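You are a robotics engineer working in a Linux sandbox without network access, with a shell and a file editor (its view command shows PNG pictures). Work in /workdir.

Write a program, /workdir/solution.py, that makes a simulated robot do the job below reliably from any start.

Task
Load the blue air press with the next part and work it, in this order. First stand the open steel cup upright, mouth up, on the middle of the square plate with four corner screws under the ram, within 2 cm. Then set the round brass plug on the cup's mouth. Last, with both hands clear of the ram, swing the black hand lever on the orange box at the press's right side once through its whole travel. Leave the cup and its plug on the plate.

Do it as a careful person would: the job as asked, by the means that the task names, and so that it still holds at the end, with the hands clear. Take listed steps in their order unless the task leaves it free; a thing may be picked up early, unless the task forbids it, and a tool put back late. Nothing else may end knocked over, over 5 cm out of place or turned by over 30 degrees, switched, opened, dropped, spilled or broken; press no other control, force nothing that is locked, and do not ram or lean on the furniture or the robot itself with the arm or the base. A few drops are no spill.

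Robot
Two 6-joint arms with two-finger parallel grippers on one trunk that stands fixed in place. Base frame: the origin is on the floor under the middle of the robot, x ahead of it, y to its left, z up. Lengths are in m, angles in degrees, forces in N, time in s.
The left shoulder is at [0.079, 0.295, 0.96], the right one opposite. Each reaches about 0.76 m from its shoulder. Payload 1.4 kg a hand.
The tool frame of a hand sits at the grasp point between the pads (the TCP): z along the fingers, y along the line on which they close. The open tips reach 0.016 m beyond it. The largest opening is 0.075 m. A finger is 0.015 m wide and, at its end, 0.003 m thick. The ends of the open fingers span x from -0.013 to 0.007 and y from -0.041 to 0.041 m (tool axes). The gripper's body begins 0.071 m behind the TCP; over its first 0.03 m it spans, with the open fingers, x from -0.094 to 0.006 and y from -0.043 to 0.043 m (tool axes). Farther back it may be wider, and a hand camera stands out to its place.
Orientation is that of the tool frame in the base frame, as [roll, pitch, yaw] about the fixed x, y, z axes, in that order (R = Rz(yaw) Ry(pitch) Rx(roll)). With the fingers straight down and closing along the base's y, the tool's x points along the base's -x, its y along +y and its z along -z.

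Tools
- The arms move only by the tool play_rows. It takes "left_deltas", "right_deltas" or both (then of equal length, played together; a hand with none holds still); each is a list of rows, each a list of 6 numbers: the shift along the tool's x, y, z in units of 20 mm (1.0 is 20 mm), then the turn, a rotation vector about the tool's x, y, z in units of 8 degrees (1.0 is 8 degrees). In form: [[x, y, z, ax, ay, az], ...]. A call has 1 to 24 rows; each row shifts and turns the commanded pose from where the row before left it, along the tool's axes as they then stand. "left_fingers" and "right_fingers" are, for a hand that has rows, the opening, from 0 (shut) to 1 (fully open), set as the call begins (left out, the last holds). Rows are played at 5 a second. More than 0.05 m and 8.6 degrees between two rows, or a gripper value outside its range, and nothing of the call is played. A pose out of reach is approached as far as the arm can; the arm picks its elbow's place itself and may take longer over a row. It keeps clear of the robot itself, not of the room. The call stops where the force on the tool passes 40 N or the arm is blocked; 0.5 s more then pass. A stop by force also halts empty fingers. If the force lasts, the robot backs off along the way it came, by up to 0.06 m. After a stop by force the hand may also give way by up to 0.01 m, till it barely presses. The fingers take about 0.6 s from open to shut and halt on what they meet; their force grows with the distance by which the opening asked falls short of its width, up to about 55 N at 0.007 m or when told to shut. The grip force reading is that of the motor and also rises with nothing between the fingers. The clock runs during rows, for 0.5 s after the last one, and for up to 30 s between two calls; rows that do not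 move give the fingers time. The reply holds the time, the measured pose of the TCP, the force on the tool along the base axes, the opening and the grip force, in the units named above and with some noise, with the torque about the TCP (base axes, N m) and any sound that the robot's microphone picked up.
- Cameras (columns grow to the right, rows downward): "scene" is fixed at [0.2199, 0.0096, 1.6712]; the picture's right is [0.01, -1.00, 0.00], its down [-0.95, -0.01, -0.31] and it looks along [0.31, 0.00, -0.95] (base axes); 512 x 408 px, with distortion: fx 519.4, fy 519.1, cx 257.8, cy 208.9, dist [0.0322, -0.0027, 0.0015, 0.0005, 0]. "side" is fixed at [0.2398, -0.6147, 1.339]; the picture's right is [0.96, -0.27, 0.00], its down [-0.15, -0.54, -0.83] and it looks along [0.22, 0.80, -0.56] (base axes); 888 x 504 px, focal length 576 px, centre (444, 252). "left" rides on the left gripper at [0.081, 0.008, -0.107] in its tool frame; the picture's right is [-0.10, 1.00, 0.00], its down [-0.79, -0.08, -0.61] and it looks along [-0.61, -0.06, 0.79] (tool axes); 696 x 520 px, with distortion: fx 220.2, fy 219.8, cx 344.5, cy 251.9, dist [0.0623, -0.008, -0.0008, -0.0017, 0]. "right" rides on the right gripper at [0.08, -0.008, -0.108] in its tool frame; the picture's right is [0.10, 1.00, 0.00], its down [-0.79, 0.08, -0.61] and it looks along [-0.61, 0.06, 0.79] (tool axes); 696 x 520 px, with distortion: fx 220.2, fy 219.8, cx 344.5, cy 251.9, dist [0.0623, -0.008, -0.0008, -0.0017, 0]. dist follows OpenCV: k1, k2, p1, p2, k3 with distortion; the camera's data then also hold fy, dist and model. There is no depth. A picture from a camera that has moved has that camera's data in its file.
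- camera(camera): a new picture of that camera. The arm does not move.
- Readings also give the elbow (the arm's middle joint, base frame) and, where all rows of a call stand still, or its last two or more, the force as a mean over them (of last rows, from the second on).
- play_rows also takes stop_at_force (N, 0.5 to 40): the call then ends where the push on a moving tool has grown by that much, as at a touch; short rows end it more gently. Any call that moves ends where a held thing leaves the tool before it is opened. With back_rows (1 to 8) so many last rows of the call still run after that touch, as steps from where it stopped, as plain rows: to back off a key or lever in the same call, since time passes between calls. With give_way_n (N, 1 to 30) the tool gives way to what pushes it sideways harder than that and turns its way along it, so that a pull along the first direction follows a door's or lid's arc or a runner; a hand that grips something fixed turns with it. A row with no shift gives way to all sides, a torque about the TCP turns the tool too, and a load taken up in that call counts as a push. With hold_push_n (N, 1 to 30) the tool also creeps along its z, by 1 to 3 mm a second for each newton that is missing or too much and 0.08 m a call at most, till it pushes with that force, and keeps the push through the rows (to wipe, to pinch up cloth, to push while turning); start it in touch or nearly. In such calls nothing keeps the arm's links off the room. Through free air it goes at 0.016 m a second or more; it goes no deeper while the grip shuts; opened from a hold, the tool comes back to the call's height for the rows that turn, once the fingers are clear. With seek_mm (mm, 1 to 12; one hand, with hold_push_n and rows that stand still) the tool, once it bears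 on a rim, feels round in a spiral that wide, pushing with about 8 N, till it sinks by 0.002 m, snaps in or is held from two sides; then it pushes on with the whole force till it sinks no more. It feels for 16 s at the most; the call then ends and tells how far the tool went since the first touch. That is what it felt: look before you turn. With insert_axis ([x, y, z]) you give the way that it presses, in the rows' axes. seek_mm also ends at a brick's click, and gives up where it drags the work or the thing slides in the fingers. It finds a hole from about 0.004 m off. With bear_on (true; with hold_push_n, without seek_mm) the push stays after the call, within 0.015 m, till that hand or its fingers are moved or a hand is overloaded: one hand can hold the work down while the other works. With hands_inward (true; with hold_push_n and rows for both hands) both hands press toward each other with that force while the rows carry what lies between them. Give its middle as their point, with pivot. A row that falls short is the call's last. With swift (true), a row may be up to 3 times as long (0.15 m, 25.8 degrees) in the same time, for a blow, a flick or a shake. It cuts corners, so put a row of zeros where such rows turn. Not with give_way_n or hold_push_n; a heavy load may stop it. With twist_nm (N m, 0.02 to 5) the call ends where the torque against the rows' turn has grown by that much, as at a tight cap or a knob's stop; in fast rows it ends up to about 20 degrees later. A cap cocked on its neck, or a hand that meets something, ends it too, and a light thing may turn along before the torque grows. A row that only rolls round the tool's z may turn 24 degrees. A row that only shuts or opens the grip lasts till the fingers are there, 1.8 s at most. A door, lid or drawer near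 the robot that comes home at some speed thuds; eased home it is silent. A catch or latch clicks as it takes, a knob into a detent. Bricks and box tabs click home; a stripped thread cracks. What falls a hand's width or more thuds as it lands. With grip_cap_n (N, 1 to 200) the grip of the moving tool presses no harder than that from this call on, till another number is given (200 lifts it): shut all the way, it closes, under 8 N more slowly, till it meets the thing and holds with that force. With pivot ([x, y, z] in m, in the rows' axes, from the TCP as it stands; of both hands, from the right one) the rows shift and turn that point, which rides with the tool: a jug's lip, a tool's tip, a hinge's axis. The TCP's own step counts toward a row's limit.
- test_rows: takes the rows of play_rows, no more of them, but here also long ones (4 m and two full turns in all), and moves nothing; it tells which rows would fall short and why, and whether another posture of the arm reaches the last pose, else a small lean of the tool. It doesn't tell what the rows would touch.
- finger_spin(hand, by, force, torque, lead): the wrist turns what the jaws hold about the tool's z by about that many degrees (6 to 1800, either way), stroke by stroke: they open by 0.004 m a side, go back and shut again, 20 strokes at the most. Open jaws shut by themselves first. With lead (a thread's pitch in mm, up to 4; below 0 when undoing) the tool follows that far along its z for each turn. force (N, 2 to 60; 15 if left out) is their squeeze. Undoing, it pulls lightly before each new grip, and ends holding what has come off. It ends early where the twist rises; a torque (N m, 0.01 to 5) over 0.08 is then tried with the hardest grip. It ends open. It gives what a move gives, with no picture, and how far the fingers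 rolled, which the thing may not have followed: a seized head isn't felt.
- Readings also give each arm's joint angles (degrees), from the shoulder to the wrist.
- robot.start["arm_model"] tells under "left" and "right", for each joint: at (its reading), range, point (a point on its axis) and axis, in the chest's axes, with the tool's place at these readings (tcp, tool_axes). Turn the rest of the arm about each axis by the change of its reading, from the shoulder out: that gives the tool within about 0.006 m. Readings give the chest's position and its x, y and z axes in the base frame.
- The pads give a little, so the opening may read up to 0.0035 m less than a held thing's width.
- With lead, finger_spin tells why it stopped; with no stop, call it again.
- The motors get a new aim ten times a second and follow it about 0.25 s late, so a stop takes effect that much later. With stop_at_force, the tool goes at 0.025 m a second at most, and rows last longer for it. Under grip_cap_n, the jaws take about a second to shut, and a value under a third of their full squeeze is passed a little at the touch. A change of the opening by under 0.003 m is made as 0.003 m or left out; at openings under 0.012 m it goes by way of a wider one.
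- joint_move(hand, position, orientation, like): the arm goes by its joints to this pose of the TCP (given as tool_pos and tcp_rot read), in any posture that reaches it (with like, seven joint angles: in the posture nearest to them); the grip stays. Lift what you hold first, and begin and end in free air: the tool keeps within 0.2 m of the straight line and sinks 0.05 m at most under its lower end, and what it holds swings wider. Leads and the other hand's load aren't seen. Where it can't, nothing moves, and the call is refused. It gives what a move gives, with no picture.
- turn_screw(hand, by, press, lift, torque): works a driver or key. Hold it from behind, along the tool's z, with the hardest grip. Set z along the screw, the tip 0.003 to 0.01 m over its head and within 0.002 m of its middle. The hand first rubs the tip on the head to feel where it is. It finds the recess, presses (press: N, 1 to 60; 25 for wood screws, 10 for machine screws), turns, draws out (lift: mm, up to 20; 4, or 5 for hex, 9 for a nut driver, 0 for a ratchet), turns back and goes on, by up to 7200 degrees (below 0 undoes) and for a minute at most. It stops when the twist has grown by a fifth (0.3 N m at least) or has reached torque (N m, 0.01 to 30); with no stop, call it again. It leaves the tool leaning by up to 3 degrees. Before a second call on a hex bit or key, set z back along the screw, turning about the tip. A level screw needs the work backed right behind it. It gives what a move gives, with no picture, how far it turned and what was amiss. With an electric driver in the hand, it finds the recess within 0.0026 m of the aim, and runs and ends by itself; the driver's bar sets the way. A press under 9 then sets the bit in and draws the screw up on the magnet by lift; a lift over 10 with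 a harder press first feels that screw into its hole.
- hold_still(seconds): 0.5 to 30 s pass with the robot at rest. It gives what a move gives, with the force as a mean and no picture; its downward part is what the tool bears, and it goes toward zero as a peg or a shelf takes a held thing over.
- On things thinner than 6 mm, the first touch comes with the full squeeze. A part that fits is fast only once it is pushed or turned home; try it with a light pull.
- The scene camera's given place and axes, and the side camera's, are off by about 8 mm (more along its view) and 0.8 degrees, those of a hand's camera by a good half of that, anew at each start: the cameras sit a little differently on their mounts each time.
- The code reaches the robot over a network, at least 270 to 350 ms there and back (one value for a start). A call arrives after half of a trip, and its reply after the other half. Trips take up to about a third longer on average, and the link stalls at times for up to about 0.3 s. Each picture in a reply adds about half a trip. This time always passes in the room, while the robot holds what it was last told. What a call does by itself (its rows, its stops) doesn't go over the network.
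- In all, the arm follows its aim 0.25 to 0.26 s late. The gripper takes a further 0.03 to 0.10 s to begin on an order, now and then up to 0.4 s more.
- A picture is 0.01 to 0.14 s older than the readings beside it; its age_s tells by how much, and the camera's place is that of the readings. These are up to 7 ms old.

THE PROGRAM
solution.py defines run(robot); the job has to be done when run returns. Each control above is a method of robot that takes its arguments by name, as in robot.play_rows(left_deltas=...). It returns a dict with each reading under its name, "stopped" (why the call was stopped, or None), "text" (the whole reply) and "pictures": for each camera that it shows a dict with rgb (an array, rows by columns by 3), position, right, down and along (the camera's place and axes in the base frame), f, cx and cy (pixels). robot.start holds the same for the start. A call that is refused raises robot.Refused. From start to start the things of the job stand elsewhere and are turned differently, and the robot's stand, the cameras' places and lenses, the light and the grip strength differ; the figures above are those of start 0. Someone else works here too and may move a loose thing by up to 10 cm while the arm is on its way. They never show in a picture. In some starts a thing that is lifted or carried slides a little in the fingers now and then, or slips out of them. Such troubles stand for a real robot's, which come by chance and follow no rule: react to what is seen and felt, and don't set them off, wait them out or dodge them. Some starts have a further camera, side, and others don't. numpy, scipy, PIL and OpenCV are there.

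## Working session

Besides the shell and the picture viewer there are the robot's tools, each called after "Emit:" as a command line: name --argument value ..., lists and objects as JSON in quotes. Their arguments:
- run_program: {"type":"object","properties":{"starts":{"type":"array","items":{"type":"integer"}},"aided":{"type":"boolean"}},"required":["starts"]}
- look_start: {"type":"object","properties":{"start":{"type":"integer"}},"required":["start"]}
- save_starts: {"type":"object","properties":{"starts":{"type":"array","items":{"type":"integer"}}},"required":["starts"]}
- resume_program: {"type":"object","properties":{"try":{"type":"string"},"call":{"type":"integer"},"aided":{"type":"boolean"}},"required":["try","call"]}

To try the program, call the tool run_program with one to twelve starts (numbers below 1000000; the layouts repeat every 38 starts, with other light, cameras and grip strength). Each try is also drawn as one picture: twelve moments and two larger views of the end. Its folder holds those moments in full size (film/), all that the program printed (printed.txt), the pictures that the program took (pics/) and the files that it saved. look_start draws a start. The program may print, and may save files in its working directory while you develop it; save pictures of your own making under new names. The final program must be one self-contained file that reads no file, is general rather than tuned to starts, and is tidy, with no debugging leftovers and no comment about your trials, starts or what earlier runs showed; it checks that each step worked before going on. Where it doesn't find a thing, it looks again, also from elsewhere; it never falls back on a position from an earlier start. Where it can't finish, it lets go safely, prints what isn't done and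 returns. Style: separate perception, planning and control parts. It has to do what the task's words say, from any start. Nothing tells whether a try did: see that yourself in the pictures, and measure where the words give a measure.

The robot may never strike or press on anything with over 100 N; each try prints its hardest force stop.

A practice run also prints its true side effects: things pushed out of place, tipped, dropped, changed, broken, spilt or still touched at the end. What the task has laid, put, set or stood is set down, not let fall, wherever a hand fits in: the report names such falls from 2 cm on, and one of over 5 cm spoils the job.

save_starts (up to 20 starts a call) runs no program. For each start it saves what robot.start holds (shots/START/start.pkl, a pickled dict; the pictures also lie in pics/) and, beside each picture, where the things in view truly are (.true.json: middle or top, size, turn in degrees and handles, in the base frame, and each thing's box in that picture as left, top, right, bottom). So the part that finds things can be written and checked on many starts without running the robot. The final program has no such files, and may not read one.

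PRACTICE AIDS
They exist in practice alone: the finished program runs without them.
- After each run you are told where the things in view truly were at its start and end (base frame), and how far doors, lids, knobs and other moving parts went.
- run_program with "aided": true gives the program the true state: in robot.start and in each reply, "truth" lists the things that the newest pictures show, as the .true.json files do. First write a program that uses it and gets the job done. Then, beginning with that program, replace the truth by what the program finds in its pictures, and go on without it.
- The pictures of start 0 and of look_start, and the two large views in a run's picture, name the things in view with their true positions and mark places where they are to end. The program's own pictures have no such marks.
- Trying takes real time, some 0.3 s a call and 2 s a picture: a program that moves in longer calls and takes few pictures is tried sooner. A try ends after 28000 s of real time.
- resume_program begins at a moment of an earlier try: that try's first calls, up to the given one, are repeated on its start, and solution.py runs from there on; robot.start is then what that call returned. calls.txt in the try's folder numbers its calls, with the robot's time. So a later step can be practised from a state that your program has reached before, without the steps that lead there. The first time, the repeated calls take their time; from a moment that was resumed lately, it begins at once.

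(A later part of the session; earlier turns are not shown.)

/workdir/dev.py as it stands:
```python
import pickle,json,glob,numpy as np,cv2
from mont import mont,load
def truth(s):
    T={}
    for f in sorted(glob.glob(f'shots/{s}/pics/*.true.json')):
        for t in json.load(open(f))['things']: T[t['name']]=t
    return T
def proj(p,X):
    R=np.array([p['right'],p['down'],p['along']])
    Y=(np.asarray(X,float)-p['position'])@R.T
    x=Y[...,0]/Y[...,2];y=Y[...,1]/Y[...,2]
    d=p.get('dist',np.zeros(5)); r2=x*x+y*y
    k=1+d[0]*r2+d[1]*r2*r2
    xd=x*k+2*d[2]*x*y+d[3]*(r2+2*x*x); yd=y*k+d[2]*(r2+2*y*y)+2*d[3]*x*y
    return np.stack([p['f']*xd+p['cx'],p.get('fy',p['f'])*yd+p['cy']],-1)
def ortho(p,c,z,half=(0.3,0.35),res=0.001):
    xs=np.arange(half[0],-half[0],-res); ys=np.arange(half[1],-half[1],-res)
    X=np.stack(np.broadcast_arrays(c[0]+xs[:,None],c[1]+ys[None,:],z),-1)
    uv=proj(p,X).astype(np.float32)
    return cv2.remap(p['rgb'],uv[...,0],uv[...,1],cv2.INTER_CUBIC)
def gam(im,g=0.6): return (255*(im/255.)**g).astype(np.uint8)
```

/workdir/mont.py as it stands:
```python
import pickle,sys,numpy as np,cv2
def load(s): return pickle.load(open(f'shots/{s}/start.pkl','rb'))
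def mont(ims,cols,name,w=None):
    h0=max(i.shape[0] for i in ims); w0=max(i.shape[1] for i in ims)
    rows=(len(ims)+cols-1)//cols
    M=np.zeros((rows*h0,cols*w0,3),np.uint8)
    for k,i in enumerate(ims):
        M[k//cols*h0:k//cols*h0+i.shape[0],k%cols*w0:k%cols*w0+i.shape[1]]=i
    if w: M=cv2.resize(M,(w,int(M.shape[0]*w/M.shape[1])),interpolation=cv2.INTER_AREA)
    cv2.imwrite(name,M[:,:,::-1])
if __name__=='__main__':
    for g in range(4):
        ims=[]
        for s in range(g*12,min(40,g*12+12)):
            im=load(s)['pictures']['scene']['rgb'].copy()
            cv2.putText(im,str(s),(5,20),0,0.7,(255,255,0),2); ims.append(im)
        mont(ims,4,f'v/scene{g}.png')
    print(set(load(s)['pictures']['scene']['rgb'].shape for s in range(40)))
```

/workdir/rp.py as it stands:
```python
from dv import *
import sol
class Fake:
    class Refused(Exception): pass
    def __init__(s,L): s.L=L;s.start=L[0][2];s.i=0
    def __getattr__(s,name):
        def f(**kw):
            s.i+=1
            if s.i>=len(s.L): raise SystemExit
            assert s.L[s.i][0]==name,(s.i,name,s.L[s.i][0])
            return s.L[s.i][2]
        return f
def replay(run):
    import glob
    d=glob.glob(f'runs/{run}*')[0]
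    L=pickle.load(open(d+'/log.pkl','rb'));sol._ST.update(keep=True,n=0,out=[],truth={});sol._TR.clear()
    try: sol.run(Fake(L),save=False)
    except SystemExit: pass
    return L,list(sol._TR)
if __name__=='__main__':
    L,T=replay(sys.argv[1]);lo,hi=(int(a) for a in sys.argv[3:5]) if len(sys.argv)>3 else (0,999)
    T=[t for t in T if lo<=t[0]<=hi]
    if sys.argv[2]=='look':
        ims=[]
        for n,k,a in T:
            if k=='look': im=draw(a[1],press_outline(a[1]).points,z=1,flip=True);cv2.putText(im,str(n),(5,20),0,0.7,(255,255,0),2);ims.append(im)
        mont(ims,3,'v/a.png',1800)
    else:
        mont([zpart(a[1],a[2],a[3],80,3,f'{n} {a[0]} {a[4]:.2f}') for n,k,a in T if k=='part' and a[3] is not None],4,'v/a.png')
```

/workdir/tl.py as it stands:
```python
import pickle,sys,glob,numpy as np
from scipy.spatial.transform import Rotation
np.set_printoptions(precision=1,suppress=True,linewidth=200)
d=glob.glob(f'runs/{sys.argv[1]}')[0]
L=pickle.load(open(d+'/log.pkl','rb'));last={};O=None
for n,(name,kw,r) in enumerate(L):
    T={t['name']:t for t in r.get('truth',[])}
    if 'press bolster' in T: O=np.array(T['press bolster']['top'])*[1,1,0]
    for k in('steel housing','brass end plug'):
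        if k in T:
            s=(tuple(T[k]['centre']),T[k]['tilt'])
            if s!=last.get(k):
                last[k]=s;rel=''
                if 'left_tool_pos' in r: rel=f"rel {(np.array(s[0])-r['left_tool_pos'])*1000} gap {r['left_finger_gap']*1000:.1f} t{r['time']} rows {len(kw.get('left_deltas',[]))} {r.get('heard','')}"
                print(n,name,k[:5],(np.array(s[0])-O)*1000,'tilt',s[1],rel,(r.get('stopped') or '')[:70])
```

```bash
cd /workdir && cat runs/015_start21/trace.txt | grep -v hue | cut -c1-170 | head -150
```

```text
1 t4.2 l at [ 279.9  329.6 1000. ] tilt 19.9 F [2.2 1.6 2.2] gap 75.0 0.1 
2 t8.2 r at [ 279.7 -328.7 1000.1] tilt 19.6 F [3.4 0.6 2.6] gap 75.0 0.2 
3 press [557.7  20.2   0. ] 0.762275796569937
4 t13.0 l at [-230.2  180.8 1031.6] tilt 42.0 F [0.3 0.6 0.9] gap 75.0 0.1 
5    look l at [-231.6  201.4 1037.8] shift [-2.  20.3  6. ] twist [ 6.3 -2.2 -3.6] sh 0.72
5        cup [-76.8 172.6 780.3] lean 0.0 sh 0.84 err [1.2 0.6 2.2] true tilt 0
6 t19.3 l at [-149.   189.6  910.3] tilt 34.7 F [-4.2  0.9 -0.4] gap 75.0 0.1 
7    look l at [-149.8  186.   908.2] shift [-3.2 16.7  3.9] twist [ 6.1 -1.8 -4.7] sh 0.77
7        cup [-76.9 171.6 780.5] lean 0.2 sh 0.76 err [ 1.1 -0.4  2.4] true tilt 0
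8 t21.9 l at [-121.4  182.   864.6] tilt 34.4 F [-4.6  0.1  0.4] gap 75.0 0.1 
9    look l at [-121.1  181.3  864.1] shift [-3.2 16.3  3.5] twist [ 6.  -1.6 -4.7] sh 0.76
9        cup [-77.  171.7 780.8] lean 0.0 sh 0.62 err [ 1.  -0.3  2.7] true tilt 0
10 t24.4 l at [-101.1  178.2  836.3] tilt 34.3 F [-4.6  0.2  0.9] gap 75.0 0.1 
11    look l at [-101.   177.8  835.8] shift [-3.4 16.   2.9] twist [ 6.1 -1.7 -4.6] sh 0.73
11        cup [-77.2 171.9 780.9] lean 0.1 sh 0.59 err [ 0.8 -0.1  2.8] true tilt 0
12 t27.0 l at [-77.6 171.6 823.6] tilt 34.4 F [-5.8  0.8  1.1] gap 75.0 0.0 
13    look l at [-77.1 171.3 823.6] shift [-3.2 16.   2.7] twist [ 6.  -1.6 -4.6] sh 0.69
13        cup [-76.8 171.9 780.7] lean 0.2 sh 0.57 err [ 1.1 -0.2  2.6] true tilt 0
14 t30.0 l at [-77.1 172.  823.5] tilt 34.5 F [-2.6  0.   1.2] gap 69.7 51.4 
15 t33.8 l at [-75.3 171.2 858.2] tilt 33.7 F [ -0.4  -0.5 -12.4] gap 69.7 51.7 
16    look l at [-76.2 172.1 855.6] shift [-4.4 16.9  0. ] twist [ 6.3 -1.3 -4.7] sh 0.71
16        cup [-77.4 171.7 812.7] lean 0.9 sh 0.60 err [ 1.1 -0.4  2.6] true tilt 1
17 t48.0 l at [ -4.9   6.3 837.9] tilt 33.0 F [-4.5  2.6 -1.7] gap 69.7 52.4 
18 t50.1 l at [ -2.4   4.5 839.9] tilt 33.9 F [-0.7  0.8 -0.8] gap 75.0 0.0 
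19 t53.5 l at [-38.5  25.4 922.3] tilt 35.2 F [ 7.1 -3.5 -0.2] gap 75.0 0.1 
20 t57.7 l at [-232.1  178.7 1036.7] tilt 42.2 F [ 2.3 -1.5  2.3] gap 75.0 0.1 
21    look l at [-229.2  180.  1041.9] shift [-1.9 18.2  5.1] twist [ 6.3 -2.4 -3.7] sh 0.80
21        cup [  0.1   4.6 793.9] lean 0.1 sh 0.84 err [ 3.1 -1.5  0.8] true tilt 0
21        plug [ -0.1   2.6 850.6] lean 5.3 sh 0.35 err [ -19.  -182.5   70.6] true tilt 0
21        plug [ 20.1 185.6 779.3] lean 0.1 sh 0.73 err [ 0.1  0.6 -0.7] true tilt 0
22 t63.7 l at [-15.4 191.  890.1] tilt 35.3 F [-6.1  0.4 -0.3] gap 75.0 0.0 
23    look l at [-17.9 188.4 888.1] shift [-4.6 15.7  3. ] twist [ 6.1 -1.2 -4.7] sh 0.67
23        plug [ 20.9 185.9 779.5] lean 0.1 sh 0.71 err [ 0.9  0.9 -0.5] true tilt 0
24 t66.6 l at [  7.5 189.7 835.1] tilt 33.7 F [-4.2 -0.   0.8] gap 75.0 0.1 
25    look l at [  8.  189.6 833.6] shift [-4.4 15.7  1.3] twist [ 6.  -1.3 -4.8] sh 0.65
25        plug [ 20.8 186.2 779.1] lean 0.3 sh 0.73 err [ 0.8  1.2 -0.9] true tilt 0
26 t69.0 l at [ 16.1 188.  806.3] tilt 33.6 F [-7.1  0.5  1.4] gap 75.0 0.1 
27    look l at [ 16.  186.7 807.2] shift [-4.6 14.5  2.1] twist [ 6.1 -1.2 -4.6] sh 0.70
27        plug [ 20.2 185.4 780.4] lean 0.3 sh 0.72 err [0.1 0.4 0.4] true tilt 0
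28 t71.9 l at [ 16.1 186.5 807.3] tilt 33.4 F [-4.4  0.4  0.8] gap 60.5 51.6 
29 t74.9 l at [ 14.4 186.3 836.1] tilt 32.5 F [ 2.2 -0.3 -7. ] gap 60.5 51.7 
30    look l at [ 13.9 187.9 834.5] shift [-5.6 15.9  0.4] twist [ 6.3 -0.9 -4.8] sh 0.52
30        plug [ 17.4 187.3 807.7] lean 0.9 sh 0.70 err [-0.4  1.2  0.7] true tilt 1
31 t81.8 l at [  7.6  97.9 908.9] tilt 32.9 F [-2.   1.  -7.4] gap 60.5 51.7 
32    look l at [ 10.4  99.5 907.9] shift [-2.9 17.3 -0.7] twist [ 6.  -1.7 -4.4] sh 0.69
32        plug [ 13.9  98.1 881.6] lean 0.9 sh 0.63 err [-0.3  0.2  0.6] true tilt 0
33 t86.1 l at [ -1.4   7.3 919.8] tilt 34.7 F [-8.1  5.1 -6.3] gap 60.5 52.4 
34 t87.7 l at [ -2.6   6.7 910.5] tilt 34.4 F [ 1.1  0.2 -2.6] gap 60.5 52.3 
35 t89.1 l at [ -2.5   5.2 907.1] tilt 34.7 F [ 0.4  0.6 -2.6] gap 60.5 52.0 
36    look l at [ -1.5   5.7 906.5] shift [-2.4 17.8 -1.7] twist [ 5.4 -3.2 -4.1] sh 0.65
36        plug [  2.9   2.5 879.9] lean 3.3 sh 0.69 err [-0.6  0.9 -1.1] true tilt 2
36        cup [ -2.4   6.  793.5] lean 0.5 sh 0.59 err [0.4 0.2 0.4] true tilt 0
37 t91.8 l at [ -6.    8.  889.8] tilt 33.4 F [-1.8  1.1 -4. ] gap 60.5 51.9 
38    look l at [ -5.4   8.1 890. ] shift [-2.2 17.8 -1.7] twist [ 5.1 -3.3 -4.4] sh 0.66
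38        plug [ -2.2   5.9 863.3] lean 0.6 sh 0.61 err [-0.3  1.  -0.7] true tilt 1
38        cup [ -2.3   6.1 793.1] lean 0.4 sh 0.69 err [0.5 0.3 0. ] true tilt 0
39 t96.6 l at [ -5.    7.8 878.9] tilt 33.6 F [-3.8  2.1  1.1] gap 60.5 52.6 
40    look l at [ -4.3   7.3 880.6] shift [-2.1 17.3  0.1] twist [ 4.9 -3.4 -4.4] sh 0.63
40        plug [ -0.7   4.9 853.8] lean 0.8 sh 0.70 err [ 0.1  1.  -1.2] true tilt 0
41 t99.4 l at [ -4.9   7.2 880.2] tilt 33.7 F [-2.6  1.6  0.6] gap 74.5 0.1 
42 t102.8 l at [-47.6  31.5 946.9] tilt 32.7 F [ 4.4 -1.9  0.1] gap 74.5 0.0 
43 t106.9 l at [-230.3  176.7 1038.1] tilt 42.5 F [ 3.1 -1.5  2.8] gap 74.5 0.1 
44    look l at [-230.4  178.1 1041.9] shift [-2.8 18.8  3.8] twist [ 6.1 -2.7 -3.9] sh 0.81
44        cup [ -0.9   5.4 794.8] lean 0.1 sh 0.65 err [ 2.  -0.5  1.7] true tilt 0
44        plug [ -1.4   5.4 855.7] lean 3.4 sh 0.58 err [1.7 0.  2.7] true tilt 12
45 t112.5 l at [-41.7  31.1 932.4] tilt 35.4 F [-6.5  4.1 -1.5] gap 74.5 0.1 
46    look l at [-40.9  28.4 931.2] shift [-2.5 16.4  2.7] twist [ 5.8 -3.4 -4. ] sh 0.68
46        plug [  0.5   2.9 852.4] lean 11.7 sh 0.54 err [ 1.6 -2.  -0.8] true tilt 12
46        cup [ -2.7   5.5 795.6] lean 0.3 sh 0.69 err [ 0.2 -0.6  2.5] true tilt 0
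47 t115.3 l at [-32.8  21.2 960.8] tilt 36.1 F [-6.6  4.3 -2.1] gap 74.5 0.1 
48    look l at [-30.7  21.8 959.2] shift [-1.1 17.2  0.8] twist [ 5.5 -3.  -4.1] sh 0.71
48        plug [  1.8   3.  850.2] lean 12.0 sh 0.72 err [ 2.8 -1.8 -3. ] true tilt 12
49 t118.4 l at [-12.9  10.7 908.9] tilt 35.7 F [-2.9  2.1  0.5] gap 74.5 0.0 
50    look l at [-13.1  10.6 908.6] shift [-1.9 17.1  0.2] twist [ 5.3 -3.2 -4.1] sh 0.67
50        plug [  1.3   3.4 851.5] lean 9.6 sh 0.48 err [ 3.  -1.3 -1.7] true tilt 12
51 t121.1 l at [ -5.4   6.4 876.9] tilt 35.6 F [-4.8  2.9  0.4] gap 74.5 0.1 
52 t122.5 l at [ -5.    6.8 877.2] tilt 35.6 F [-6.8  4.1 -0.2] gap 74.5 0.1 
53 t123.9 l at [ -3.4   6.8 879. ] tilt 35.9 F [-7.1  3.7 -0.7] gap 74.5 0.1 
54    look l at [ -4.    5.8 878.7] shift [-2.9 16.3 -0.1] twist [ 5.1 -3.4 -4.3] sh 0.65
54        plug [  1.    4.7 852.9] lean 8.2 sh 0.41 err [ 2.5 -0.7 -0.2] true tilt 12
55 t127.1 l at [ -3.9   6.7 878.7] tilt 36.2 F [-4.8  2.4  0.3] gap 60.5 51.2 
56 t129.7 l at [ -5.    5.6 898.4] tilt 35.6 F [ 1.7 -1.5 -5.7] gap 60.5 51.8 
57    look l at [ -4.3   6.8 896.4] shift [-3.6 16.2 -1.9] twist [ 5.3 -3.3 -4.5] sh 0.66
57        plug [ -1.9   4.9 869.5] lean 11.7 sh 0.67 err [ 0.2  1.1 -1.8] true tilt 11
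58 t132.2 l at [ -3.6   5.1 911.5] tilt 31.7 F [-11.1   6.3  -6.8] gap 60.5 52.4 
59 t133.6 l at [ -2.6   5.2 908.3] tilt 31.7 F [-1.4  0.4 -3.5] gap 60.5 51.5 
60    look l at [ -1.    5.9 909.1] shift [-2.7 17.2 -1.4] twist [ 5.  -3.  -4.9] sh 0.66
60        plug [ -0.3   4.7 882. ] lean 7.8 sh 0.62 err [ 0.5  1.5 -1.1] true tilt 7
60        cup [ -2.8   6.1 794.2] lean 0.3 sh 0.57 err [0.1 1.4 1.1] true tilt 0
61 t136.2 l at [ -3.6   7.4 894.7] tilt 30.0 F [ 0.6  0.4 -2.9] gap 60.5 52.0 
62    look l at [ -3.    7.8 894.9] shift [-2.4 17.8 -0.9] twist [ 4.9 -3.  -4.9] sh 0.65
62        plug [ -2.8   7.2 867.8] lean 6.2 sh 0.64 err [ 0.1  0.8 -1.2] true tilt 5
62        cup [ -3.1   5.3 793.2] lean 0.0 sh 0.62 err [-0.2  0.5  0.1] true tilt 0
63 t138.6 l at [ -3.6   6.7 886.5] tilt 29.7 F [-4.2  3.  -3.4] gap 60.5 51.6 
64    look l at [ -3.    6.3 886.2] shift [-2.4 17.7 -1.1] twist [ 4.9 -3.  -4.9] sh 0.62
64        plug [ -2.7   5.7 858.9] lean 5.7 sh 0.68 err [ 0.3  0.3 -2.1] true tilt 5
64        cup [ -2.7   5.3 792.9] lean 0.0 sh 0.66 err [ 0.2  0.4 -0.2] true tilt 0
65 t143.0 l at [ -2.6   6.  877.8] tilt 29.6 F [ 5.9 -2.4  3.9] gap 60.5 52.3 
66    look l at [ -2.1   5.6 879. ] shift [-2.3 17.4  0.3] twist [ 4.7 -3.1 -4.9] sh 0.64
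66        plug [ -1.3   4.8 851.6] lean 5.6 sh 0.63 err [ 0.7  0.4 -1.5] true tilt 5
67 t145.8 l at [ -2.8   5.6 878. ] tilt 29.7 F [-2.4  1.5  0.9] gap 74.5 0.0 
68 t149.2 l at [-44.7  28.2 944.4] tilt 28.9 F [ 8.2 -4.1  1.7] gap 74.5 0.0 
69 t153.3 l at [-230.6  177.7 1038.1] tilt 42.6 F [ 2.3 -1.8  1.2] gap 74.5 0.0 
70    look l at [-230.5  180.5 1042.2] shift [-2.8 19.9  4.5] twist [ 6.1 -2.4 -4.1] sh 0.79
70        cup [ -2.5   5.5 792.9] lean 0.0 sh 0.63 err [ 0.5  0.6 -0.1] true tilt 0
70        plug [ -2.    5.2 853.1] lean 0.0 sh 0.60 err [ 1.7 -0.5  0.1] true tilt 11
71 t159.1 l at [-42.8  32.  930.7] tilt 35.5 F [-7.   3.8 -1.6] gap 74.5 0.1 
72    look l at [-43.   33.4 929.2] shift [-3.9 21.7  2.9] twist [ 5.5 -3.  -4.4] sh 0.68
72        plug [ -2.4   7.2 852.5] lean 5.2 sh 0.47 err [ 0.3  2.  -0.5] true tilt 11
72        cup [ -4.4   8.3 793.1] lean 0.0 sh 0.68 err [-1.2  3.2  0.2] true tilt 0
73 t162.2 l at [-85.   56.2 951.7] tilt 35.4 F [ 6.6 -3.3  0.8] gap 74.5 0.1 
74 t165.7 l at [-232.   176.7 1034.6] tilt 41.6 F [ 1.7 -2.4  1.6] gap 74.5 0.0 
75    look l at [-229.   191.2 1029.6] shift [-1.4 36.3 -2.3] twist [ 5.5 -1.9 -5.8] sh 0.55
76 t169.4 r at [-177.2 -276.3  894. ] tilt 30.4 F [-0.3 -1.1  2.2] gap 75.0 0.0 
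77    look r at [-183.  -265.1  888.4] shift [-5.1 11.2 -5.8] twist [-1.9  3.6 -0.6] sh 0.77
77        lever [  -7.9 -275.5  691.5] lean 66.3 sh 0.89 
77 lever -24.74409945902998
78 t175.9 r at [-139.5 -274.5  809.3] tilt 29.9 F [-3.5  0.4  1.7] gap 55.0 0.0 
79    look r at [-141.1 -270.6  809.1] shift [-6.  14.8 -6.3] twist [-1.8  3.7 -0.7] sh 0.65
79        lever [  -9.7 -275.4  690.9] lean 65.3 sh 0.80 
79 lever -25.152277667334246
80 t179.7 r at [-120.6 -274.4  740.1] tilt 29.7 F [-3.6  0.6  2.5] gap 55.0 0.0 
81 t181.8 r at [-121.3 -276.2  738.4] tilt 29.5 F [-3.8  1.3  2.5] gap 25.5 51.6 
82 TRUE LEVER 25.0
82 SOUND None click
82 t187.3 r at [-121.  -276.1  640.3] tilt 29.5 F [ 1.4  0.8 -1. ] gap 25.5 52.1 stopped in row 18 (right hand): the force on the tool changed by as much as was asked; th
82 lever 23.49874813478911
83 SOUND None snap
83 t189.4 r at [-120.2 -276.4  640.6] tilt 29.8 F [1.3 0.3 0.8] gap 54.5 0.1 
84 t192.8 r at [-145.7 -275.9  803.4] tilt 29.3 F [-0.   0.1 -3.2] gap 54.5 0.0 
85    look r at [-146.1 -276.8  802.8] shift [-5.8 14.1 -7. ] twist [-1.5  4.  -0.8] sh 0.60
85        lever [ -11.6 -273.8  693. ] lean 115.4 sh 0.62 
85 lever 23.779160674062105
86 t196.8 r at [-177.  -276.   890.3] tilt 30.0 F [ 0.1 -0.8 -3.2] gap 54.5 0.0 
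87    look r at [-176.9 -277.5  889.6] shift [-5.2 12.2 -8.2] twist [-1.5  3.9 -0.8] sh 0.73
87        lever [  -9.6 -269.4  690.3] lean 105.2 sh 0.75 
87 lever 15.088016925068816
88 t201.6 r at [-275.3 -350.1 1000.9] tilt 20.3 F [ 0.8  1.6 -2.1] gap 74.5 0.0 
```

```bash
cd /workdir && cat lst.py; python3 - <<'E'
from dev import *
np.set_printoptions(precision=0,suppress=True,linewidth=200)
for s in range(38):
    T=truth(s);O=np.array(T['press bolster']['top'])
    print(s,'plate',O[:2]*1000,T['press bolster'].get('turn'),'cup',(np.array(T['steel housing']['centre'])-O)[:2]*1000 if 'steel housing' in T else None,'plug',(np.array(T['brass end plug']['centre'])-O)[:2]*1000 if 'brass end plug' in T else None, 'side' if 'side' in load(s)['pictures'] else '')
print(truth(0))
E
```

```text
import json,pickle,glob,numpy as np
for s in range(40):
    T={}
    for f in glob.glob(f'shots/{s}/pics/*.true.json'):
        for t in json.load(open(f))['things']: T[t['name']]=t
    st=pickle.load(open(f'shots/{s}/start.pkl','rb'))
    c=T['steel housing'];p=T['brass end plug'];b=T['press bolster'];l=T['press lever']
    print(s,'cup',c['centre'],c['size'],c['tilt'],'plug',p['centre'],p['size'],p['tilt'],'pl',b['top'],b['size'],b['yaw'],'lev',l['pivot'],l['handles'],l['axis'],l['now'],l['shut_open'], [k for k in T if k not in('steel housing','brass end plug','press bolster','press lever')])
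for s in range(40):
    st=pickle.load(open(f'shots/{s}/start.pkl','rb'))
    print(s,st['left_tool_pos'],st['right_tool_pos'],st['chest position'],st['pictures']['scene']['position'],st['pictures']['scene']['along'],st['pictures']['scene']['f'],list(st['pictures']), st['pictures']['side']['position'])
0 plate [610.  55.] None cup [-134.   83.] plug [ 20. 184.] side
1 plate [660. 105.] None cup [-138.  179.] plug [ 20. 182.] side
2 plate [560.   5.] None cup [-98. 186.] plug [ 20. 184.] side
3 plate [610.  55.] None cup [-120.   57.] plug [ 20. 183.] side
4 plate [660.  55.] None cup [-126.  184.] plug [ 20. 160.] side
5 plate [610. 105.] None cup [-132.    5.] plug [ 20. 187.] side
6 plate [560.   5.] None cup [-98. 182.] plug [ 20. 180.] side
7 plate [560.  55.] None cup [-121.  145.] plug [  2. 142.] side
8 plate [610. 105.] None cup [-135.  182.] plug [  0. 142.] side
9 plate [610.  55.] None cup [-101.  195.] plug [ 20. 183.] side
10 plate [610.  55.] None cup [-116.  200.] plug [ 20. 163.] side
11 plate [560.  55.] None cup [-104.  186.] plug [ 20. 168.] side
12 plate [610. 105.] None cup [-120.   23.] plug [ 20. 187.] side
13 plate [560.   5.] None cup [-115.  196.] plug [ 20. 191.] side
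14 plate [610.  55.] None cup [-75. 205.] plug [ 20. 187.] side
15 plate [660.   5.] None cup [-110.  199.] plug [ 20. 173.] side
16 plate [660. 105.] None cup [-108.  206.] plug [ 20. 169.] side
17 plate [610.   5.] None cup [-86. 182.] plug [ 20. 175.] side
18 plate [560. 105.] None cup [-133.  146.] plug [  0. 142.] side
19 plate [560.  55.] None cup [-138.  218.] plug [ 20. 164.] side
20 plate [610.   5.] None cup [-134.  155.] plug [ 20. 177.] side
21 plate [560.   5.] None cup [-78. 172.] plug [ 20. 185.] side
22 plate [660.  55.] None cup [-138.  154.] plug [ 20. 185.] side
23 plate [610.   5.] None cup [-101.  164.] plug [ 20. 170.] side
24 plate [610.  55.] None cup [-69. 146.] plug [ 20. 190.] side
25 plate [660.  55.] None cup [-83. 162.] plug [ 20. 190.] side
26 plate [610.   5.] None cup [-130.  127.] plug [ 20. 183.] side
27 plate [560. 105.] None cup [-130.  180.] plug [ 20. 189.] side
28 plate [610.  55.] None cup [-122.  151.] plug [  6. 142.] side
29 plate [660. 105.] None cup [-131.   81.] plug [  8. 142.] side
30 plate [560.  55.] None cup [-88. 177.] plug [ 20. 173.] side
31 plate [610. 105.] None cup [-120.   50.] plug [ 20. 186.] side
32 plate [610. 105.] None cup [-96. 191.] plug [ 20. 170.] side
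33 plate [560.  55.] None cup [-120.  168.] plug [ 20. 182.] side
34 plate [560. 105.] None cup [-67. 182.] plug [ 20. 178.] side
35 plate [560. 105.] None cup [-128.  127.] plug [ 20. 182.] side
36 plate [610.   5.] None cup [-91. 155.] plug [ 20. 184.] side
37 plate [610.  55.] None cup [-134.  103.] plug [ 20. 177.] side
{'steel housing': {'name': 'steel housing', 'centre': [0.476, 0.138, 0.81], 'size': [0.07, 0.07, 0.06], 'yaw': 150.0, 'tilt': 0, 'foot_top_z': [0.78, 0.84], 'box': [435, 224, 478, 278]}, 'press bolster': {'name': 'press bolster', 'top': [0.61, 0.055, 0.795], 'size': [0.12, 0.12], 'yaw': -90.0}, 'brass end plug': {'name': 'brass end plug', 'centre': [0.63, 0.239, 0.791], 'size': [0.062, 0.062, 0.022], 'yaw': -90.0, 'tilt': 0, 'foot_top_z': [0.78, 0.802], 'box': [503, 205, 537, 230]}, 'press lever': {'name': 'press lever', 'centre': [0.529, -0.22, 0.723], 'handles': [[0.491, -0.22, 0.741]], 'moves': 'turns', 'axis': [0.0, -1.0, 0.0], 'pivot': [0.6, -0.22, 0.69], 'now': -25.0, 'shut_open': [-25.0, 25.0], 'box': [528, 440, 637, 472]}}
```

```bash
cd /workdir && for s in 2 3 1; do echo == $s; python3 tl.py 015_start$s | cut -c1-200 | head -40; done
```

```text
== 2
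0 start steel [-98. 186. 810.] tilt 0 rel [ 135.5  -31.4 -186.3] gap 75.0 t0.0 rows 0  
0 start brass [ 20. 184. 791.] tilt 0 rel [ 253.5  -33.4 -205.3] gap 75.0 t0.0 rows 0  
15 play_rows steel [-98. 186. 844.] tilt 1 rel [ -5.6   6.2 -19.7] gap 68.9 t32.9 rows 15  
17 play_rows steel [ -2.   9. 825.] tilt 0 rel [ -3.7  12.6 -20.9] gap 67.5 t47.9 rows 17  
29 play_rows brass [ 19. 184. 819.] tilt 1 rel [ -1.3   2.2 -21.7] gap 60.8 t74.5 rows 11  
31 play_rows brass [ 16.  94. 883.] tilt 0 rel [  1.    6.3 -23.4] gap 60.8 t81.1 rows 21  
34 play_rows brass [ 19. 179. 791.] tilt 0 rel [ -8.8   5.3 -48.1] gap 0.0 t92.4 rows 12  stopped in row 10 (left hand): the held thing left the tool; the comma
46 play_rows brass [ 21. 179. 791.] tilt 0 rel [-15.1   5.9 -83.7] gap 0.0 t119.9 rows 11  stopped in row 11 (left hand): the held thing left the tool; the comma
59 play_rows brass [ 21. 180. 818.] tilt 1 rel [ -0.9   2.7 -22.3] gap 61.0 t147.3 rows 11  
61 play_rows brass [ 28. 122. 801.] tilt 27 rel [ -2.   32.5 -72.6] gap 0.0 t152.4 rows 20  stopped in row 12 (left hand): the held thing left the tool; the comma
== 3
0 start steel [-120.   57.  810.] tilt 0 rel [ 166.7 -114.8 -186.4] gap 74.9 t0.0 rows 0  
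0 start brass [ 20. 183. 791.] tilt 0 rel [ 306.7   11.2 -205.4] gap 74.9 t0.0 rows 0  
15 play_rows steel [-120.   56.  810.] tilt 0 rel [-7.3  1.3 -8.4] gap 69.2 t31.2 rows 5  
16 play_rows steel [-122.   57.  840.] tilt 1 rel [ -9.2   2.7 -10.1] gap 69.2 t35.3 rows 16  
18 play_rows steel [ -6.   5. 825.] tilt 0 rel [ -7.4   3.5 -10.4] gap 69.2 t47.1 rows 13  
30 play_rows brass [ 17. 184. 813.] tilt 2 rel [ -3.5   0.9 -14.3] gap 60.8 t74.8 rows 11  
32 play_rows brass [ 13.  96. 896.] tilt 1 rel [ -2.1   2.4 -14.1] gap 60.8 t81.5 rows 21  
34 play_rows brass [ -4.   4. 903.] tilt 2 rel [ -1.8   2.2 -13.6] gap 60.8 t85.8 rows 13  
35 play_rows brass [ -1.   3. 901.] tilt 2 rel [ -1.4   2.7 -13.5] gap 60.8 t87.4 rows 4  
36 play_rows brass [ -5.   3. 883.] tilt 0 rel [ -2.3   2.5 -14.4] gap 60.8 t89.1 rows 4  
38 play_rows brass [ -5.   3. 884.] tilt 0 rel [ -2.4   2.6 -13.4] gap 60.8 t91.0 rows 1  
39 play_rows brass [ 21. 177. 791.] tilt 1 rel [ -1.9   0.4 -11.9] gap 60.8 t104.8 rows 16  
40 play_rows brass [ 21. 177. 791.] tilt 0 rel [ -1.7   0.9 -12.1] gap 74.9 t107.3 rows 5  
50 play_rows brass [ 21. 178. 791.] tilt 0 rel [ -2.7   1.  -10.7] gap 61.2 t129.0 rows 5  
51 play_rows brass [ 14. 179. 791.] tilt 0 rel [-28.    4.4 -77.2] gap 0.0 t132.4 rows 11  stopped in row 11 (left hand): the held thing left the tool; the comma
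67 play_rows brass [  8. 180. 813.] tilt 2 rel [ -3.    2.  -14.7] gap 60.4 t164.5 rows 11  
69 play_rows brass [  5.  95. 892.] tilt 1 rel [ -2.1   2.7 -15.8] gap 60.4 t170.4 rows 21  
71 play_rows brass [ -2.   3. 904.] tilt 1 rel [ -2.3   2.3 -15.2] gap 60.4 t174.5 rows 12  
72 play_rows brass [ -1.   3. 896.] tilt 1 rel [ -1.9   2.6 -14.8] gap 60.4 t176.2 rows 4  
73 play_rows brass [ -2.   3. 887.] tilt 1 rel [ -1.5   2.1 -15.6] gap 60.4 t177.6 rows 3  
76 play_rows brass [  7. 158. 791.] tilt 0 rel [ -20.2   -5.  -123. ] gap 0.0 t187.6 rows 15  stopped in row 7 (left hand): the held thing left the tool; the comman
102 play_rows steel [  3. -59. 825.] tilt 0 rel [  11.  -108.6  -52.3] gap 74.9 t242.0 rows 19  
== 1
0 start steel [-138.  179.  810.] tilt 0 rel [ 238.4   13.9 -185.3] gap 75.0 t0.0 rows 0  
0 start brass [ 20. 182. 791.] tilt 0 rel [ 396.4   16.9 -204.3] gap 75.0 t0.0 rows 0  
21 play_rows steel [-138.  178.  810.] tilt 0 rel [-11.   -1.8  -2.4] gap 68.7 t40.7 rows 5  
22 play_rows steel [-142.  179.  843.] tilt 2 rel [-12.3  -0.5  -5.3] gap 68.7 t44.9 rows 16  
24 play_rows steel [-17.   0. 825.] tilt 0 rel [-11.8  -0.8  -5.1] gap 68.8 t61.2 rows 18  
29 play_rows steel [ 54. -57. 825.] tilt 0 rel [147.4 -82.7 -82.2] gap 75.0 t76.0 rows 15  
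```

```bash
cd /workdir && python3 - <<'E'
from dev import *
st=load(0)
m=st['arm_model']['left']
for k,v in m.items(): print(k,v)
E
cat runs/015_start2/printed.txt | tail -20; cat runs/015_start2/calls.txt | sed -n 28,40p | cut -c1-300
```

```text
at [15.45, 12.15, 0.0, 87.09, 79.98, 90.07, 15.34]
range [[-148.0, 173.0], [-88.0, 118.0], [0.0, 0.0], [2.0, 175.0], [-88.0, 88.0], [2.0, 178.0], [-118.0, 118.0]]
point [[0.06, 0.3, -0.0409], [0.0793, 0.2946, 0.0], [0.0793, 0.2946, 0.0], [0.1328, 0.2799, 0.2581], [0.3752, 0.2129, 0.278], [0.4142, 0.2021, 0.2045], [0.3766, 0.2126, 0.1687]]
axis [[0.0, 0.0, -1.0], [0.2663, 0.9639, 0.0], [0.0, 0.0, 0.0], [0.2663, 0.9639, 0.0], [0.2663, 0.9639, 0.0], [0.9638, -0.2663, 0.0137], [-0.0135, 0.0025, 0.9999]]
slides [False, False, False, False, False, False, False]
tcp [0.3344, 0.2123, 0.0371]
tool_axes [[-0.9999, 0.0019, -0.0135], [0.0019, 1.0, -0.0025], [0.0135, -0.0025, -0.9999]]
Setback: the left arm was stopped in row 10 (left hand): the held thing left the tool; the commanded pose is now the measured one
Setback: the left arm was stopped in row 11 (left hand): the held thing left the tool; the commanded pose is now the measured one
Setback: the left arm was stopped in row 12 (left hand): the held thing left the tool; the commanded pose is now the measured one
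Setback: the plug was not where it had been
Setback: the plug was not where it had been
Setback: the cup was not where it had been
Setback: the left arm was stopped in row 3 (left hand): the arm was blocked (hand on something outside); the commanded pose is now the measured one
Setback: the cup was not where it had been
Traceback (most recent call last):
  File "solution.py", line 1069, in run
    _run(_Spy(robot))
    ~~~~^^^^^^^^^^^^^
  File "solution.py", line 1022, in run
    load_press(left)
    ~~~~~~~~~~^^^^^^
  File "solution.py", line 987, in load_press
    raise Setback("the press is not loaded")
<run_path>.Setback: the press is not loaded

28 71.5 s play_rows
29 74.5 s play_rows
30 74.8 s camera
31 81.1 s play_rows
32 81.4 s camera
33 83.0 s play_rows
34 92.4 s play_rows
35 95.0 s play_rows
36 98.4 s play_rows
37 102.2 s play_rows
38 102.5 s camera
39 108.1 s play_rows
40 108.4 s camera
```

```bash
cd /workdir && python3 - <<'E'
import pickle
L=pickle.load(open('runs/015_start1/log.pkl','rb'))
k=0
for n,(name,kw,r) in enumerate(L):
    if 'reach' in r.get('text','') and name!='start':
        t=r['text'];i=t.find('truth')
        print(n,name,len(kw.get('left_deltas',[])),t[:700].replace('\n',' | '));k+=1
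        if k>3:break
print(L[30][2].keys())
E
grep -v hue runs/015_start1/trace.txt | sed -n 1,75p | cut -c1-160
```

```text
25 play_rows 5 time: 62.9 | left_tool_pos: [0.6544, 0.1061, 0.8295] | left_tcp_rot: [-179.5, 39.4, 161.6] | left_ft_force: [-0.8, 0.3, 0.3] | left_mean force: [-1.02, 0.36, -0.34] | left_wrist_torque: [0.02, -0.01, 0.01] | left_finger_gap: 0.075 | left_grasp_force: 0.0 | left_joint angles: [17.9, 63.8, 0.0, 47.6, 29.2, 89.2, -0.4] | left_elbow: [0.304, 0.221, 1.077] | left hand out of reach, approached as far as the arm can: row 1 (row 1: the arm can't take that pose from this posture; short by 0.0 m and 3.0 degrees) | right_tool_pos: [0.2807, -0.33, 0.9993] | right_tcp_rot: [-179.8, 19.4, 179.8] | right_ft_force: [0.3, -0.3, 1.3] | right_mean force: [0.82, 0.18, 0.68] | right_wrist_torque: [-0.01, 0.04, -0.02] | right_finger_gap: 0.075 | 
38 play_rows 5 time: 95.5 | left_tool_pos: [0.6536, 0.0693, 0.8746] | left_tcp_rot: [-177.5, 39.0, 159.7] | left_ft_force: [3.3, -0.5, -1.9] | left_wrist_torque: [-0.04, 0.09, 0.03] | left_finger_gap: 0.075 | left_grasp_force: 0.1 | left_joint angles: [20.7, 74.4, 0.0, 16.2, 50.3, 87.8, 0.3] | left_elbow: [0.3169, 0.2031, 1.0309] | left hand out of reach, approached as far as the arm can: row 2 (row 2: the arm is stretched; short by 0.018 m and 1.0 degrees) | right_tool_pos: [0.2807, -0.3301, 0.9993] | right_tcp_rot: [-179.9, 19.5, 179.8] | right_ft_force: [-0.1, 0.4, 0.4] | right_wrist_torque: [-0.04, 0.03, -0.04] | right_finger_gap: 0.075 | right_grasp_force: 0.1 | right_joint angles: [-8.2, -19.0, 0.0, 115.7, 64.0, 87.5, -7.5] | right_e
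39 play_rows 4 time: 96.6 | left_tool_pos: [0.6553, 0.0689, 0.872] | left_tcp_rot: [-177.5, 39.2, 159.7] | left_ft_force: [2.6, -1.3, -2.3] | left_wrist_torque: [-0.03, 0.05, 0.0] | left_finger_gap: 0.075 | left_grasp_force: 0.1 | left_joint angles: [20.6, 74.6, 0.0, 16.4, 49.8, 87.8, 0.3] | left_elbow: [0.3169, 0.2029, 1.0299] | left hand out of reach, approached as far as the arm can: row 1 (row 1: the arm is stretched; short by 0.013 m and 1.0 degrees) | right_tool_pos: [0.2807, -0.33, 0.9993] | right_tcp_rot: [-179.8, 19.5, 179.8] | right_ft_force: [0.0, 0.0, 0.2] | right_wrist_torque: [-0.03, 0.07, -0.06] | right_finger_gap: 0.075 | right_grasp_force: 0.0 | right_joint angles: [-8.2, -19.0, 0.0, 115.7, 64.0, 87.5, -7.5] | right_elbow:
40 play_rows 4 time: 97.7 | left_tool_pos: [0.663, 0.0658, 0.8972] | left_tcp_rot: [-177.7, 42.8, 159.4] | left_ft_force: [-4.6, 2.0, 2.2] | left_wrist_torque: [-0.07, -0.1, 0.03] | left_finger_gap: 0.075 | left_grasp_force: 0.1 | left_joint angles: [20.6, 72.6, 0.0, 16.5, 48.2, 87.7, 0.0] | left_elbow: [0.3138, 0.2039, 1.039] | left hand out of reach, approached as far as the arm can: row 1 (row 1: the arm is stretched; short by 0.011 m and 1.0 degrees) | right_tool_pos: [0.2807, -0.33, 0.9993] | right_tcp_rot: [-179.8, 19.5, 179.8] | right_ft_force: [1.1, 0.2, 1.1] | right_wrist_torque: [0.0, 0.06, -0.04] | right_finger_gap: 0.075 | right_grasp_force: 0.0 | right_joint angles: [-8.2, -19.0, 0.0, 115.7, 64.0, 87.5, -7.5] | right_elbow: [-
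dict_keys(['stopped', 'text', 'time', 'left_tool_pos', 'left_tcp_rot', 'left_ft_force', 'left_mean force', 'left_wrist_torque', 'left_finger_gap', 'left_grasp_force', 'left_joint angles', 'left_elbow', 'right_tool_pos', 'right_tcp_rot', 'right_ft_force', 'right_mean force', 'right_wrist_torque', 'right_finger_gap', 'right_grasp_force', 'right_joint angles', 'right_elbow', "left joints allow a turn about the tool's z of", 'chest position', 'chest axes', 'truth', 'pictures'])
1 t3.3 l at [ 280.1  331.5 1001.8] tilt 19.7 F [ 2.3 -0.6  2.1] gap 75.0 0.0 
2 t7.6 r at [ 281.4 -329.8 1000.1] tilt 19.4 F [1.4 1.3 1.2] gap 75.0 0.0 
3 press [669.2  86.7   0. ] 0.8112124297896925
4 t12.7 l at [-231.4  180.1 1026.7] tilt 41.9 F [-1.6  0.6 -0.4] gap 75.0 0.0 
5    look l at [-223.2  169.3 1037.8] shift [  7.8 -10.7  11.2] twist [ 0.3 -3.  -0.1] sh 0.74
5        cup [-137.3  179.6  779.7] lean 0.1 sh 0.70 err [0.7 0.7 1.6] true tilt 0
6 t19.7 l at [-205.6  181.3  919.6] tilt 44.1 F [ 0.1 -0.4  2.6] gap 75.0 0.1 
7    look l at [-205.  179.  920.] shift [  7.9 -12.9  11.5] twist [ 0.4 -2.9 -0.3] sh 0.80
7        cup [-136.4  179.8  780.5] lean 0.2 sh 0.84 err [1.5 0.7 2.4] true tilt 0
8 t22.7 l at [-181.   181.   863.8] tilt 43.9 F [-1.1 -1.1  2.6] gap 75.0 0.1 
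9    look l at [-181.   179.7  864.2] shift [  7.3 -14.2  11.8] twist [ 0.5 -2.8 -0.2] sh 0.78
9        cup [-137.2  179.5  781.1] lean 0.2 sh 0.74 err [0.8 0.4 3. ] true tilt 0
10 t25.2 l at [-168.8  180.4  830.6] tilt 42.9 F [-4.4 -0.3  0.8] gap 75.0 0.1 
11 t26.7 l at [-157.8  180.6  836.6] tilt 43.9 F [-5.5 -0.2  0.8] gap 75.0 0.0 
12 t28.1 l at [-159.1  180.5  835.6] tilt 43.7 F [ 2.6 -0.5 -0. ] gap 75.0 0.0 
13    look l at [-159.4  179.4  836. ] shift [  6.8 -15.3  12.3] twist [ 0.5 -2.5 -0.1] sh 0.77
13        cup [-138.8  178.9  782. ] lean 0.6 sh 0.78 err [-0.5 -0.2  3.9] true tilt 0
14 t30.9 l at [-146.5  179.4  825.1] tilt 42.9 F [-5.2  0.2  1.4] gap 75.0 0.1 
15 t32.3 l at [-135.2  179.4  827. ] tilt 43.7 F [-4.6 -0.6  1. ] gap 75.0 0.1 
16 t33.8 l at [-135.5  178.9  826.5] tilt 43.7 F [ 2.3 -0.2  1.1] gap 75.0 0.0 
17 t35.3 l at [-140.9  179.1  821.8] tilt 43.0 F [ 3.6 -0.5  0. ] gap 75.0 0.0 
18    look l at [-139.8  179.4  820.6] shift [  7.9 -15.   10.8] twist [ 0.6 -2.8 -0.1] sh 0.76
18        cup [-132.1  179.9  778. ] lean 0.2 sh 0.50 err [ 5.9  0.8 -0.1] true tilt 0
19 t37.7 l at [-133.1  179.5  823.2] tilt 43.9 F [-5.8 -0.   1.1] gap 75.0 0.0 
20    look l at [-132.9  179.4  823.4] shift [  7.6 -15.1  11. ] twist [ 0.4 -2.8 -0.2] sh 0.75
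20        cup [-131.9  180.2  776.8] lean 1.0 sh 0.49 err [ 6.7  1.  -1.3] true tilt 0
21 t40.7 l at [-133.5  179.6  823.4] tilt 43.6 F [-5.  -0.2  0.9] gap 68.7 57.6 
22 t44.9 l at [-136.2  179.2  859.3] tilt 42.4 F [  0.3   0.1 -12.2] gap 68.7 58.2 
23    look l at [-136.6  180.1  857.3] shift [  6.7 -14.1   9.1] twist [ 0.6 -2.3 -0.3] sh 0.73
23        cup [-136.7  180.6  811.1] lean 1.8 sh 0.52 err [ 6.2  1.4 -0. ] true tilt 2
24 t61.2 l at [ -8.2   4.6 839.2] tilt 41.5 F [ 6.2 -1.9 -0.2] gap 68.8 58.4 
25 t62.9 l at [ -8.6   4.9 838.6] tilt 41.4 F [-1.   0.4 -0.3] gap 75.0 0.0 
26 t66.4 l at [-39.4  13.1 926.3] tilt 41.0 F [ 4.6 -1.5 -0.7] gap 75.0 0.2 
27 t70.8 l at [-223.4  174.6 1052. ] tilt 43.1 F [ 3.1 -0.8  1.1] gap 75.0 0.1 
28    look l at [-221.9  176.1 1054.7] shift [  7.8 -12.8  11.9] twist [ 0.4 -3.  -0.3] sh 0.78
28        cup [-14.4  -1.7 794.1] lean 0.1 sh 0.85 err [ 2.5 -1.8  1. ] true tilt 0
29 t76.0 l at [-95.8  28.7 919.1] tilt 42.1 F [-6.6  2.3 -0.5] gap 75.0 0.1 
30 t77.4 l at [-77.7  19.  924.9] tilt 43.1 F [-9.   3.  -1.8] gap 75.0 0.0 
31    look l at [-80.8  15.2 922.5] shift [  4.5 -16.5   9.4] twist [-0.3 -2.7 -0.1] sh 0.72
31        cup [ -6.2   6.3 796.4] lean 0.1 sh 0.09 err [-60.3  63.3   3.3] true tilt 0
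31 SETBACK the cup was not where it had been
32 t80.2 l at [-80.9  15.1 922.6] tilt 43.0 F [-5.7  2.1 -0.7] gap 75.0 0.2 
33 t83.6 l at [-120.3   26.3  996.1] tilt 42.4 F [ 4.9 -1.1  0.3] gap 75.0 0.1 
34 t87.1 l at [-228.4  178.2 1042.5] tilt 42.4 F [ 3.3 -1.2  0.8] gap 75.0 0.0 
35    look l at [-223.7  182.2 1044.8] shift [  8.7 -12.6  11.4] twist [ 0.5 -2.9 -0.3] sh 0.77
35        cup [ 55.4 -57.7 794.8] lean 0.1 sh 0.83 err [ 1.4 -0.8  1.7] true tilt 0
36 t93.4 l at [-17.9 -26.1 921.9] tilt 43.2 F [-5.1  2.2  0.2] gap 75.0 0.0 
37    look l at [-23.5 -30.1 918.8] shift [  2.7 -16.7   8.3] twist [-0.6 -2.9 -0.1] sh 0.75
37        cup [ 55.7 -56.9 794.8] lean 0.3 sh 0.74 err [1.5 0.2 1.7] true tilt 0
38 t95.5 l at [-12.4 -34.4 882.9] tilt 41.9 F [ 3.3 -0.5 -1.9] gap 75.0 0.1 
39 t96.6 l at [-10.7 -34.8 880.3] tilt 42.1 F [ 2.6 -1.3 -2.3] gap 75.0 0.1 
40 t97.7 l at [ -2.9 -37.7 905.5] tilt 45.7 F [-4.6  2.   2.2] gap 75.0 0.1 
41 t98.7 l at [ -5.4 -36.9 897.9] tilt 44.6 F [-3.4  1.9  1.7] gap 75.0 0.1 
42 t99.8 l at [ -7.4 -35.9 888.3] tilt 43.5 F [-2.8  1.1  1.8] gap 75.0 0.1 
43    look l at [  2.9 -41.4 891.9] shift [ 11.3 -21.6   8. ] twist [-0.4 -2.1 -0.2] sh 0.72
43        cup [ 55.2 -56.7 795.1] lean 0.1 sh 0.70 err [1.2 0.4 2. ] true tilt 0
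44 t101.8 l at [  1.6 -40.9 882.4] tilt 42.5 F [0.4 0.4 0.2] gap 75.0 0.0 
45 t102.8 l at [  1.7 -41.  879.4] tilt 42.3 F [-0.3  0.4 -0.5] gap 75.0 0.1 
46 t103.8 l at [  2.8 -41.2 879.7] tilt 42.5 F [-0.2  1.2  0.8] gap 75.0 0.1 
47 t104.9 l at [  3.3 -41.4 879.6] tilt 42.7 F [-0.4  0.5  0.2] gap 75.0 0.1 
48 t106.0 l at [  3.8 -41.4 879.9] tilt 42.9 F [-0.3 -0.2  0. ] gap 75.0 0.2 
49    look l at [  5.4 -42.5 882.4] shift [ 12.4 -22.4  10.8] twist [-0.6 -2.6 -0.2] sh 0.70
49        cup [ 55.2 -56.8 795.1] lean 0.2 sh 0.73 err [1.2 0.3 2. ] true tilt 0
50 t108.0 l at [  1.1 -41.1 861.7] tilt 41.3 F [ 0.9  0.  -2.9] gap 75.0 0.1 
51 t109.0 l at [  1.6 -41.  861.3] tilt 41.3 F [ 0.7 -0.1 -2.4] gap 75.0 0.0 
52 t110.0 l at [  2.1 -41.3 859.7] tilt 41.4 F [ 1.4  0.3 -3.1] gap 75.0 0.0 
53 t111.2 l at [  2.4 -41.4 857.9] tilt 41.4 F [ 0.9  0.6 -0.6] gap 75.0 0.0 
54 t112.3 l at [  3.  -41.7 858.5] tilt 41.6 F [ 2.   0.3 -2.6] gap 75.0 0.1 
55    look l at [ -0.9 -40.5 855.5] shift [  8.2 -21.1   7.8] twist [-0.5 -2.6 -0.1] sh 0.62
55        cup [ 55.1 -57.1 794.8] lean 0.1 sh 0.73 err [ 1.1 -0.   1.7] true tilt 0
56 t114.2 l at [ -1.3 -40.5 855.6] tilt 41.6 F [-1.6  1.  -1.8] gap 75.0 0.2 
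57 t115.2 l at [  8.3 -43.8 882.5] tilt 45.4 F [-2.4  1.1  2.4] gap 75.0 0.0 
58 t116.4 l at [  4.  -42.1 874.1] tilt 43.8 F [-4.  1.  2.] gap 75.0 0.1 
59 t117.5 l at [  5.6 -42.5 875.4] tilt 44.3 F [-2.   1.5  2.3] gap 75.0 0.1 
60 t118.5 l at [  5.5 -42.5 872.9] tilt 44.2 F [-0.9  0.2  1.3] gap 75.0 0.1 
```

```bash
cd /workdir && cp runs/015_start1/solution.py /tmp/s15.py && diff /tmp/s15.py sol.py | head; python3 rp.py 015_start1 part 13 23
```

```text
Setback: the plug was not where it had been
Setback: the plug was not where it had been
Setback: the plug was not where it had been
Setback: the plug was not where it had been
Setback: the plug was not where it had been
Setback: the cup was not found standing on the press's table
Setback: the cup was not found standing on the press's table
Setback: the cup was not found standing on the press's table
Traceback (most recent call last):
  File "/workdir/sol.py", line 1069, in run
    _run(_Spy(robot))
    ~~~~^^^^^^^^^^^^^
  File "/workdir/sol.py", line 1022, in run
    load_press(left)
    ~~~~~~~~~~^^^^^^
  File "/workdir/sol.py", line 987, in load_press
    raise Setback("the press is not loaded")
sol.Setback: the press is not loaded
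```

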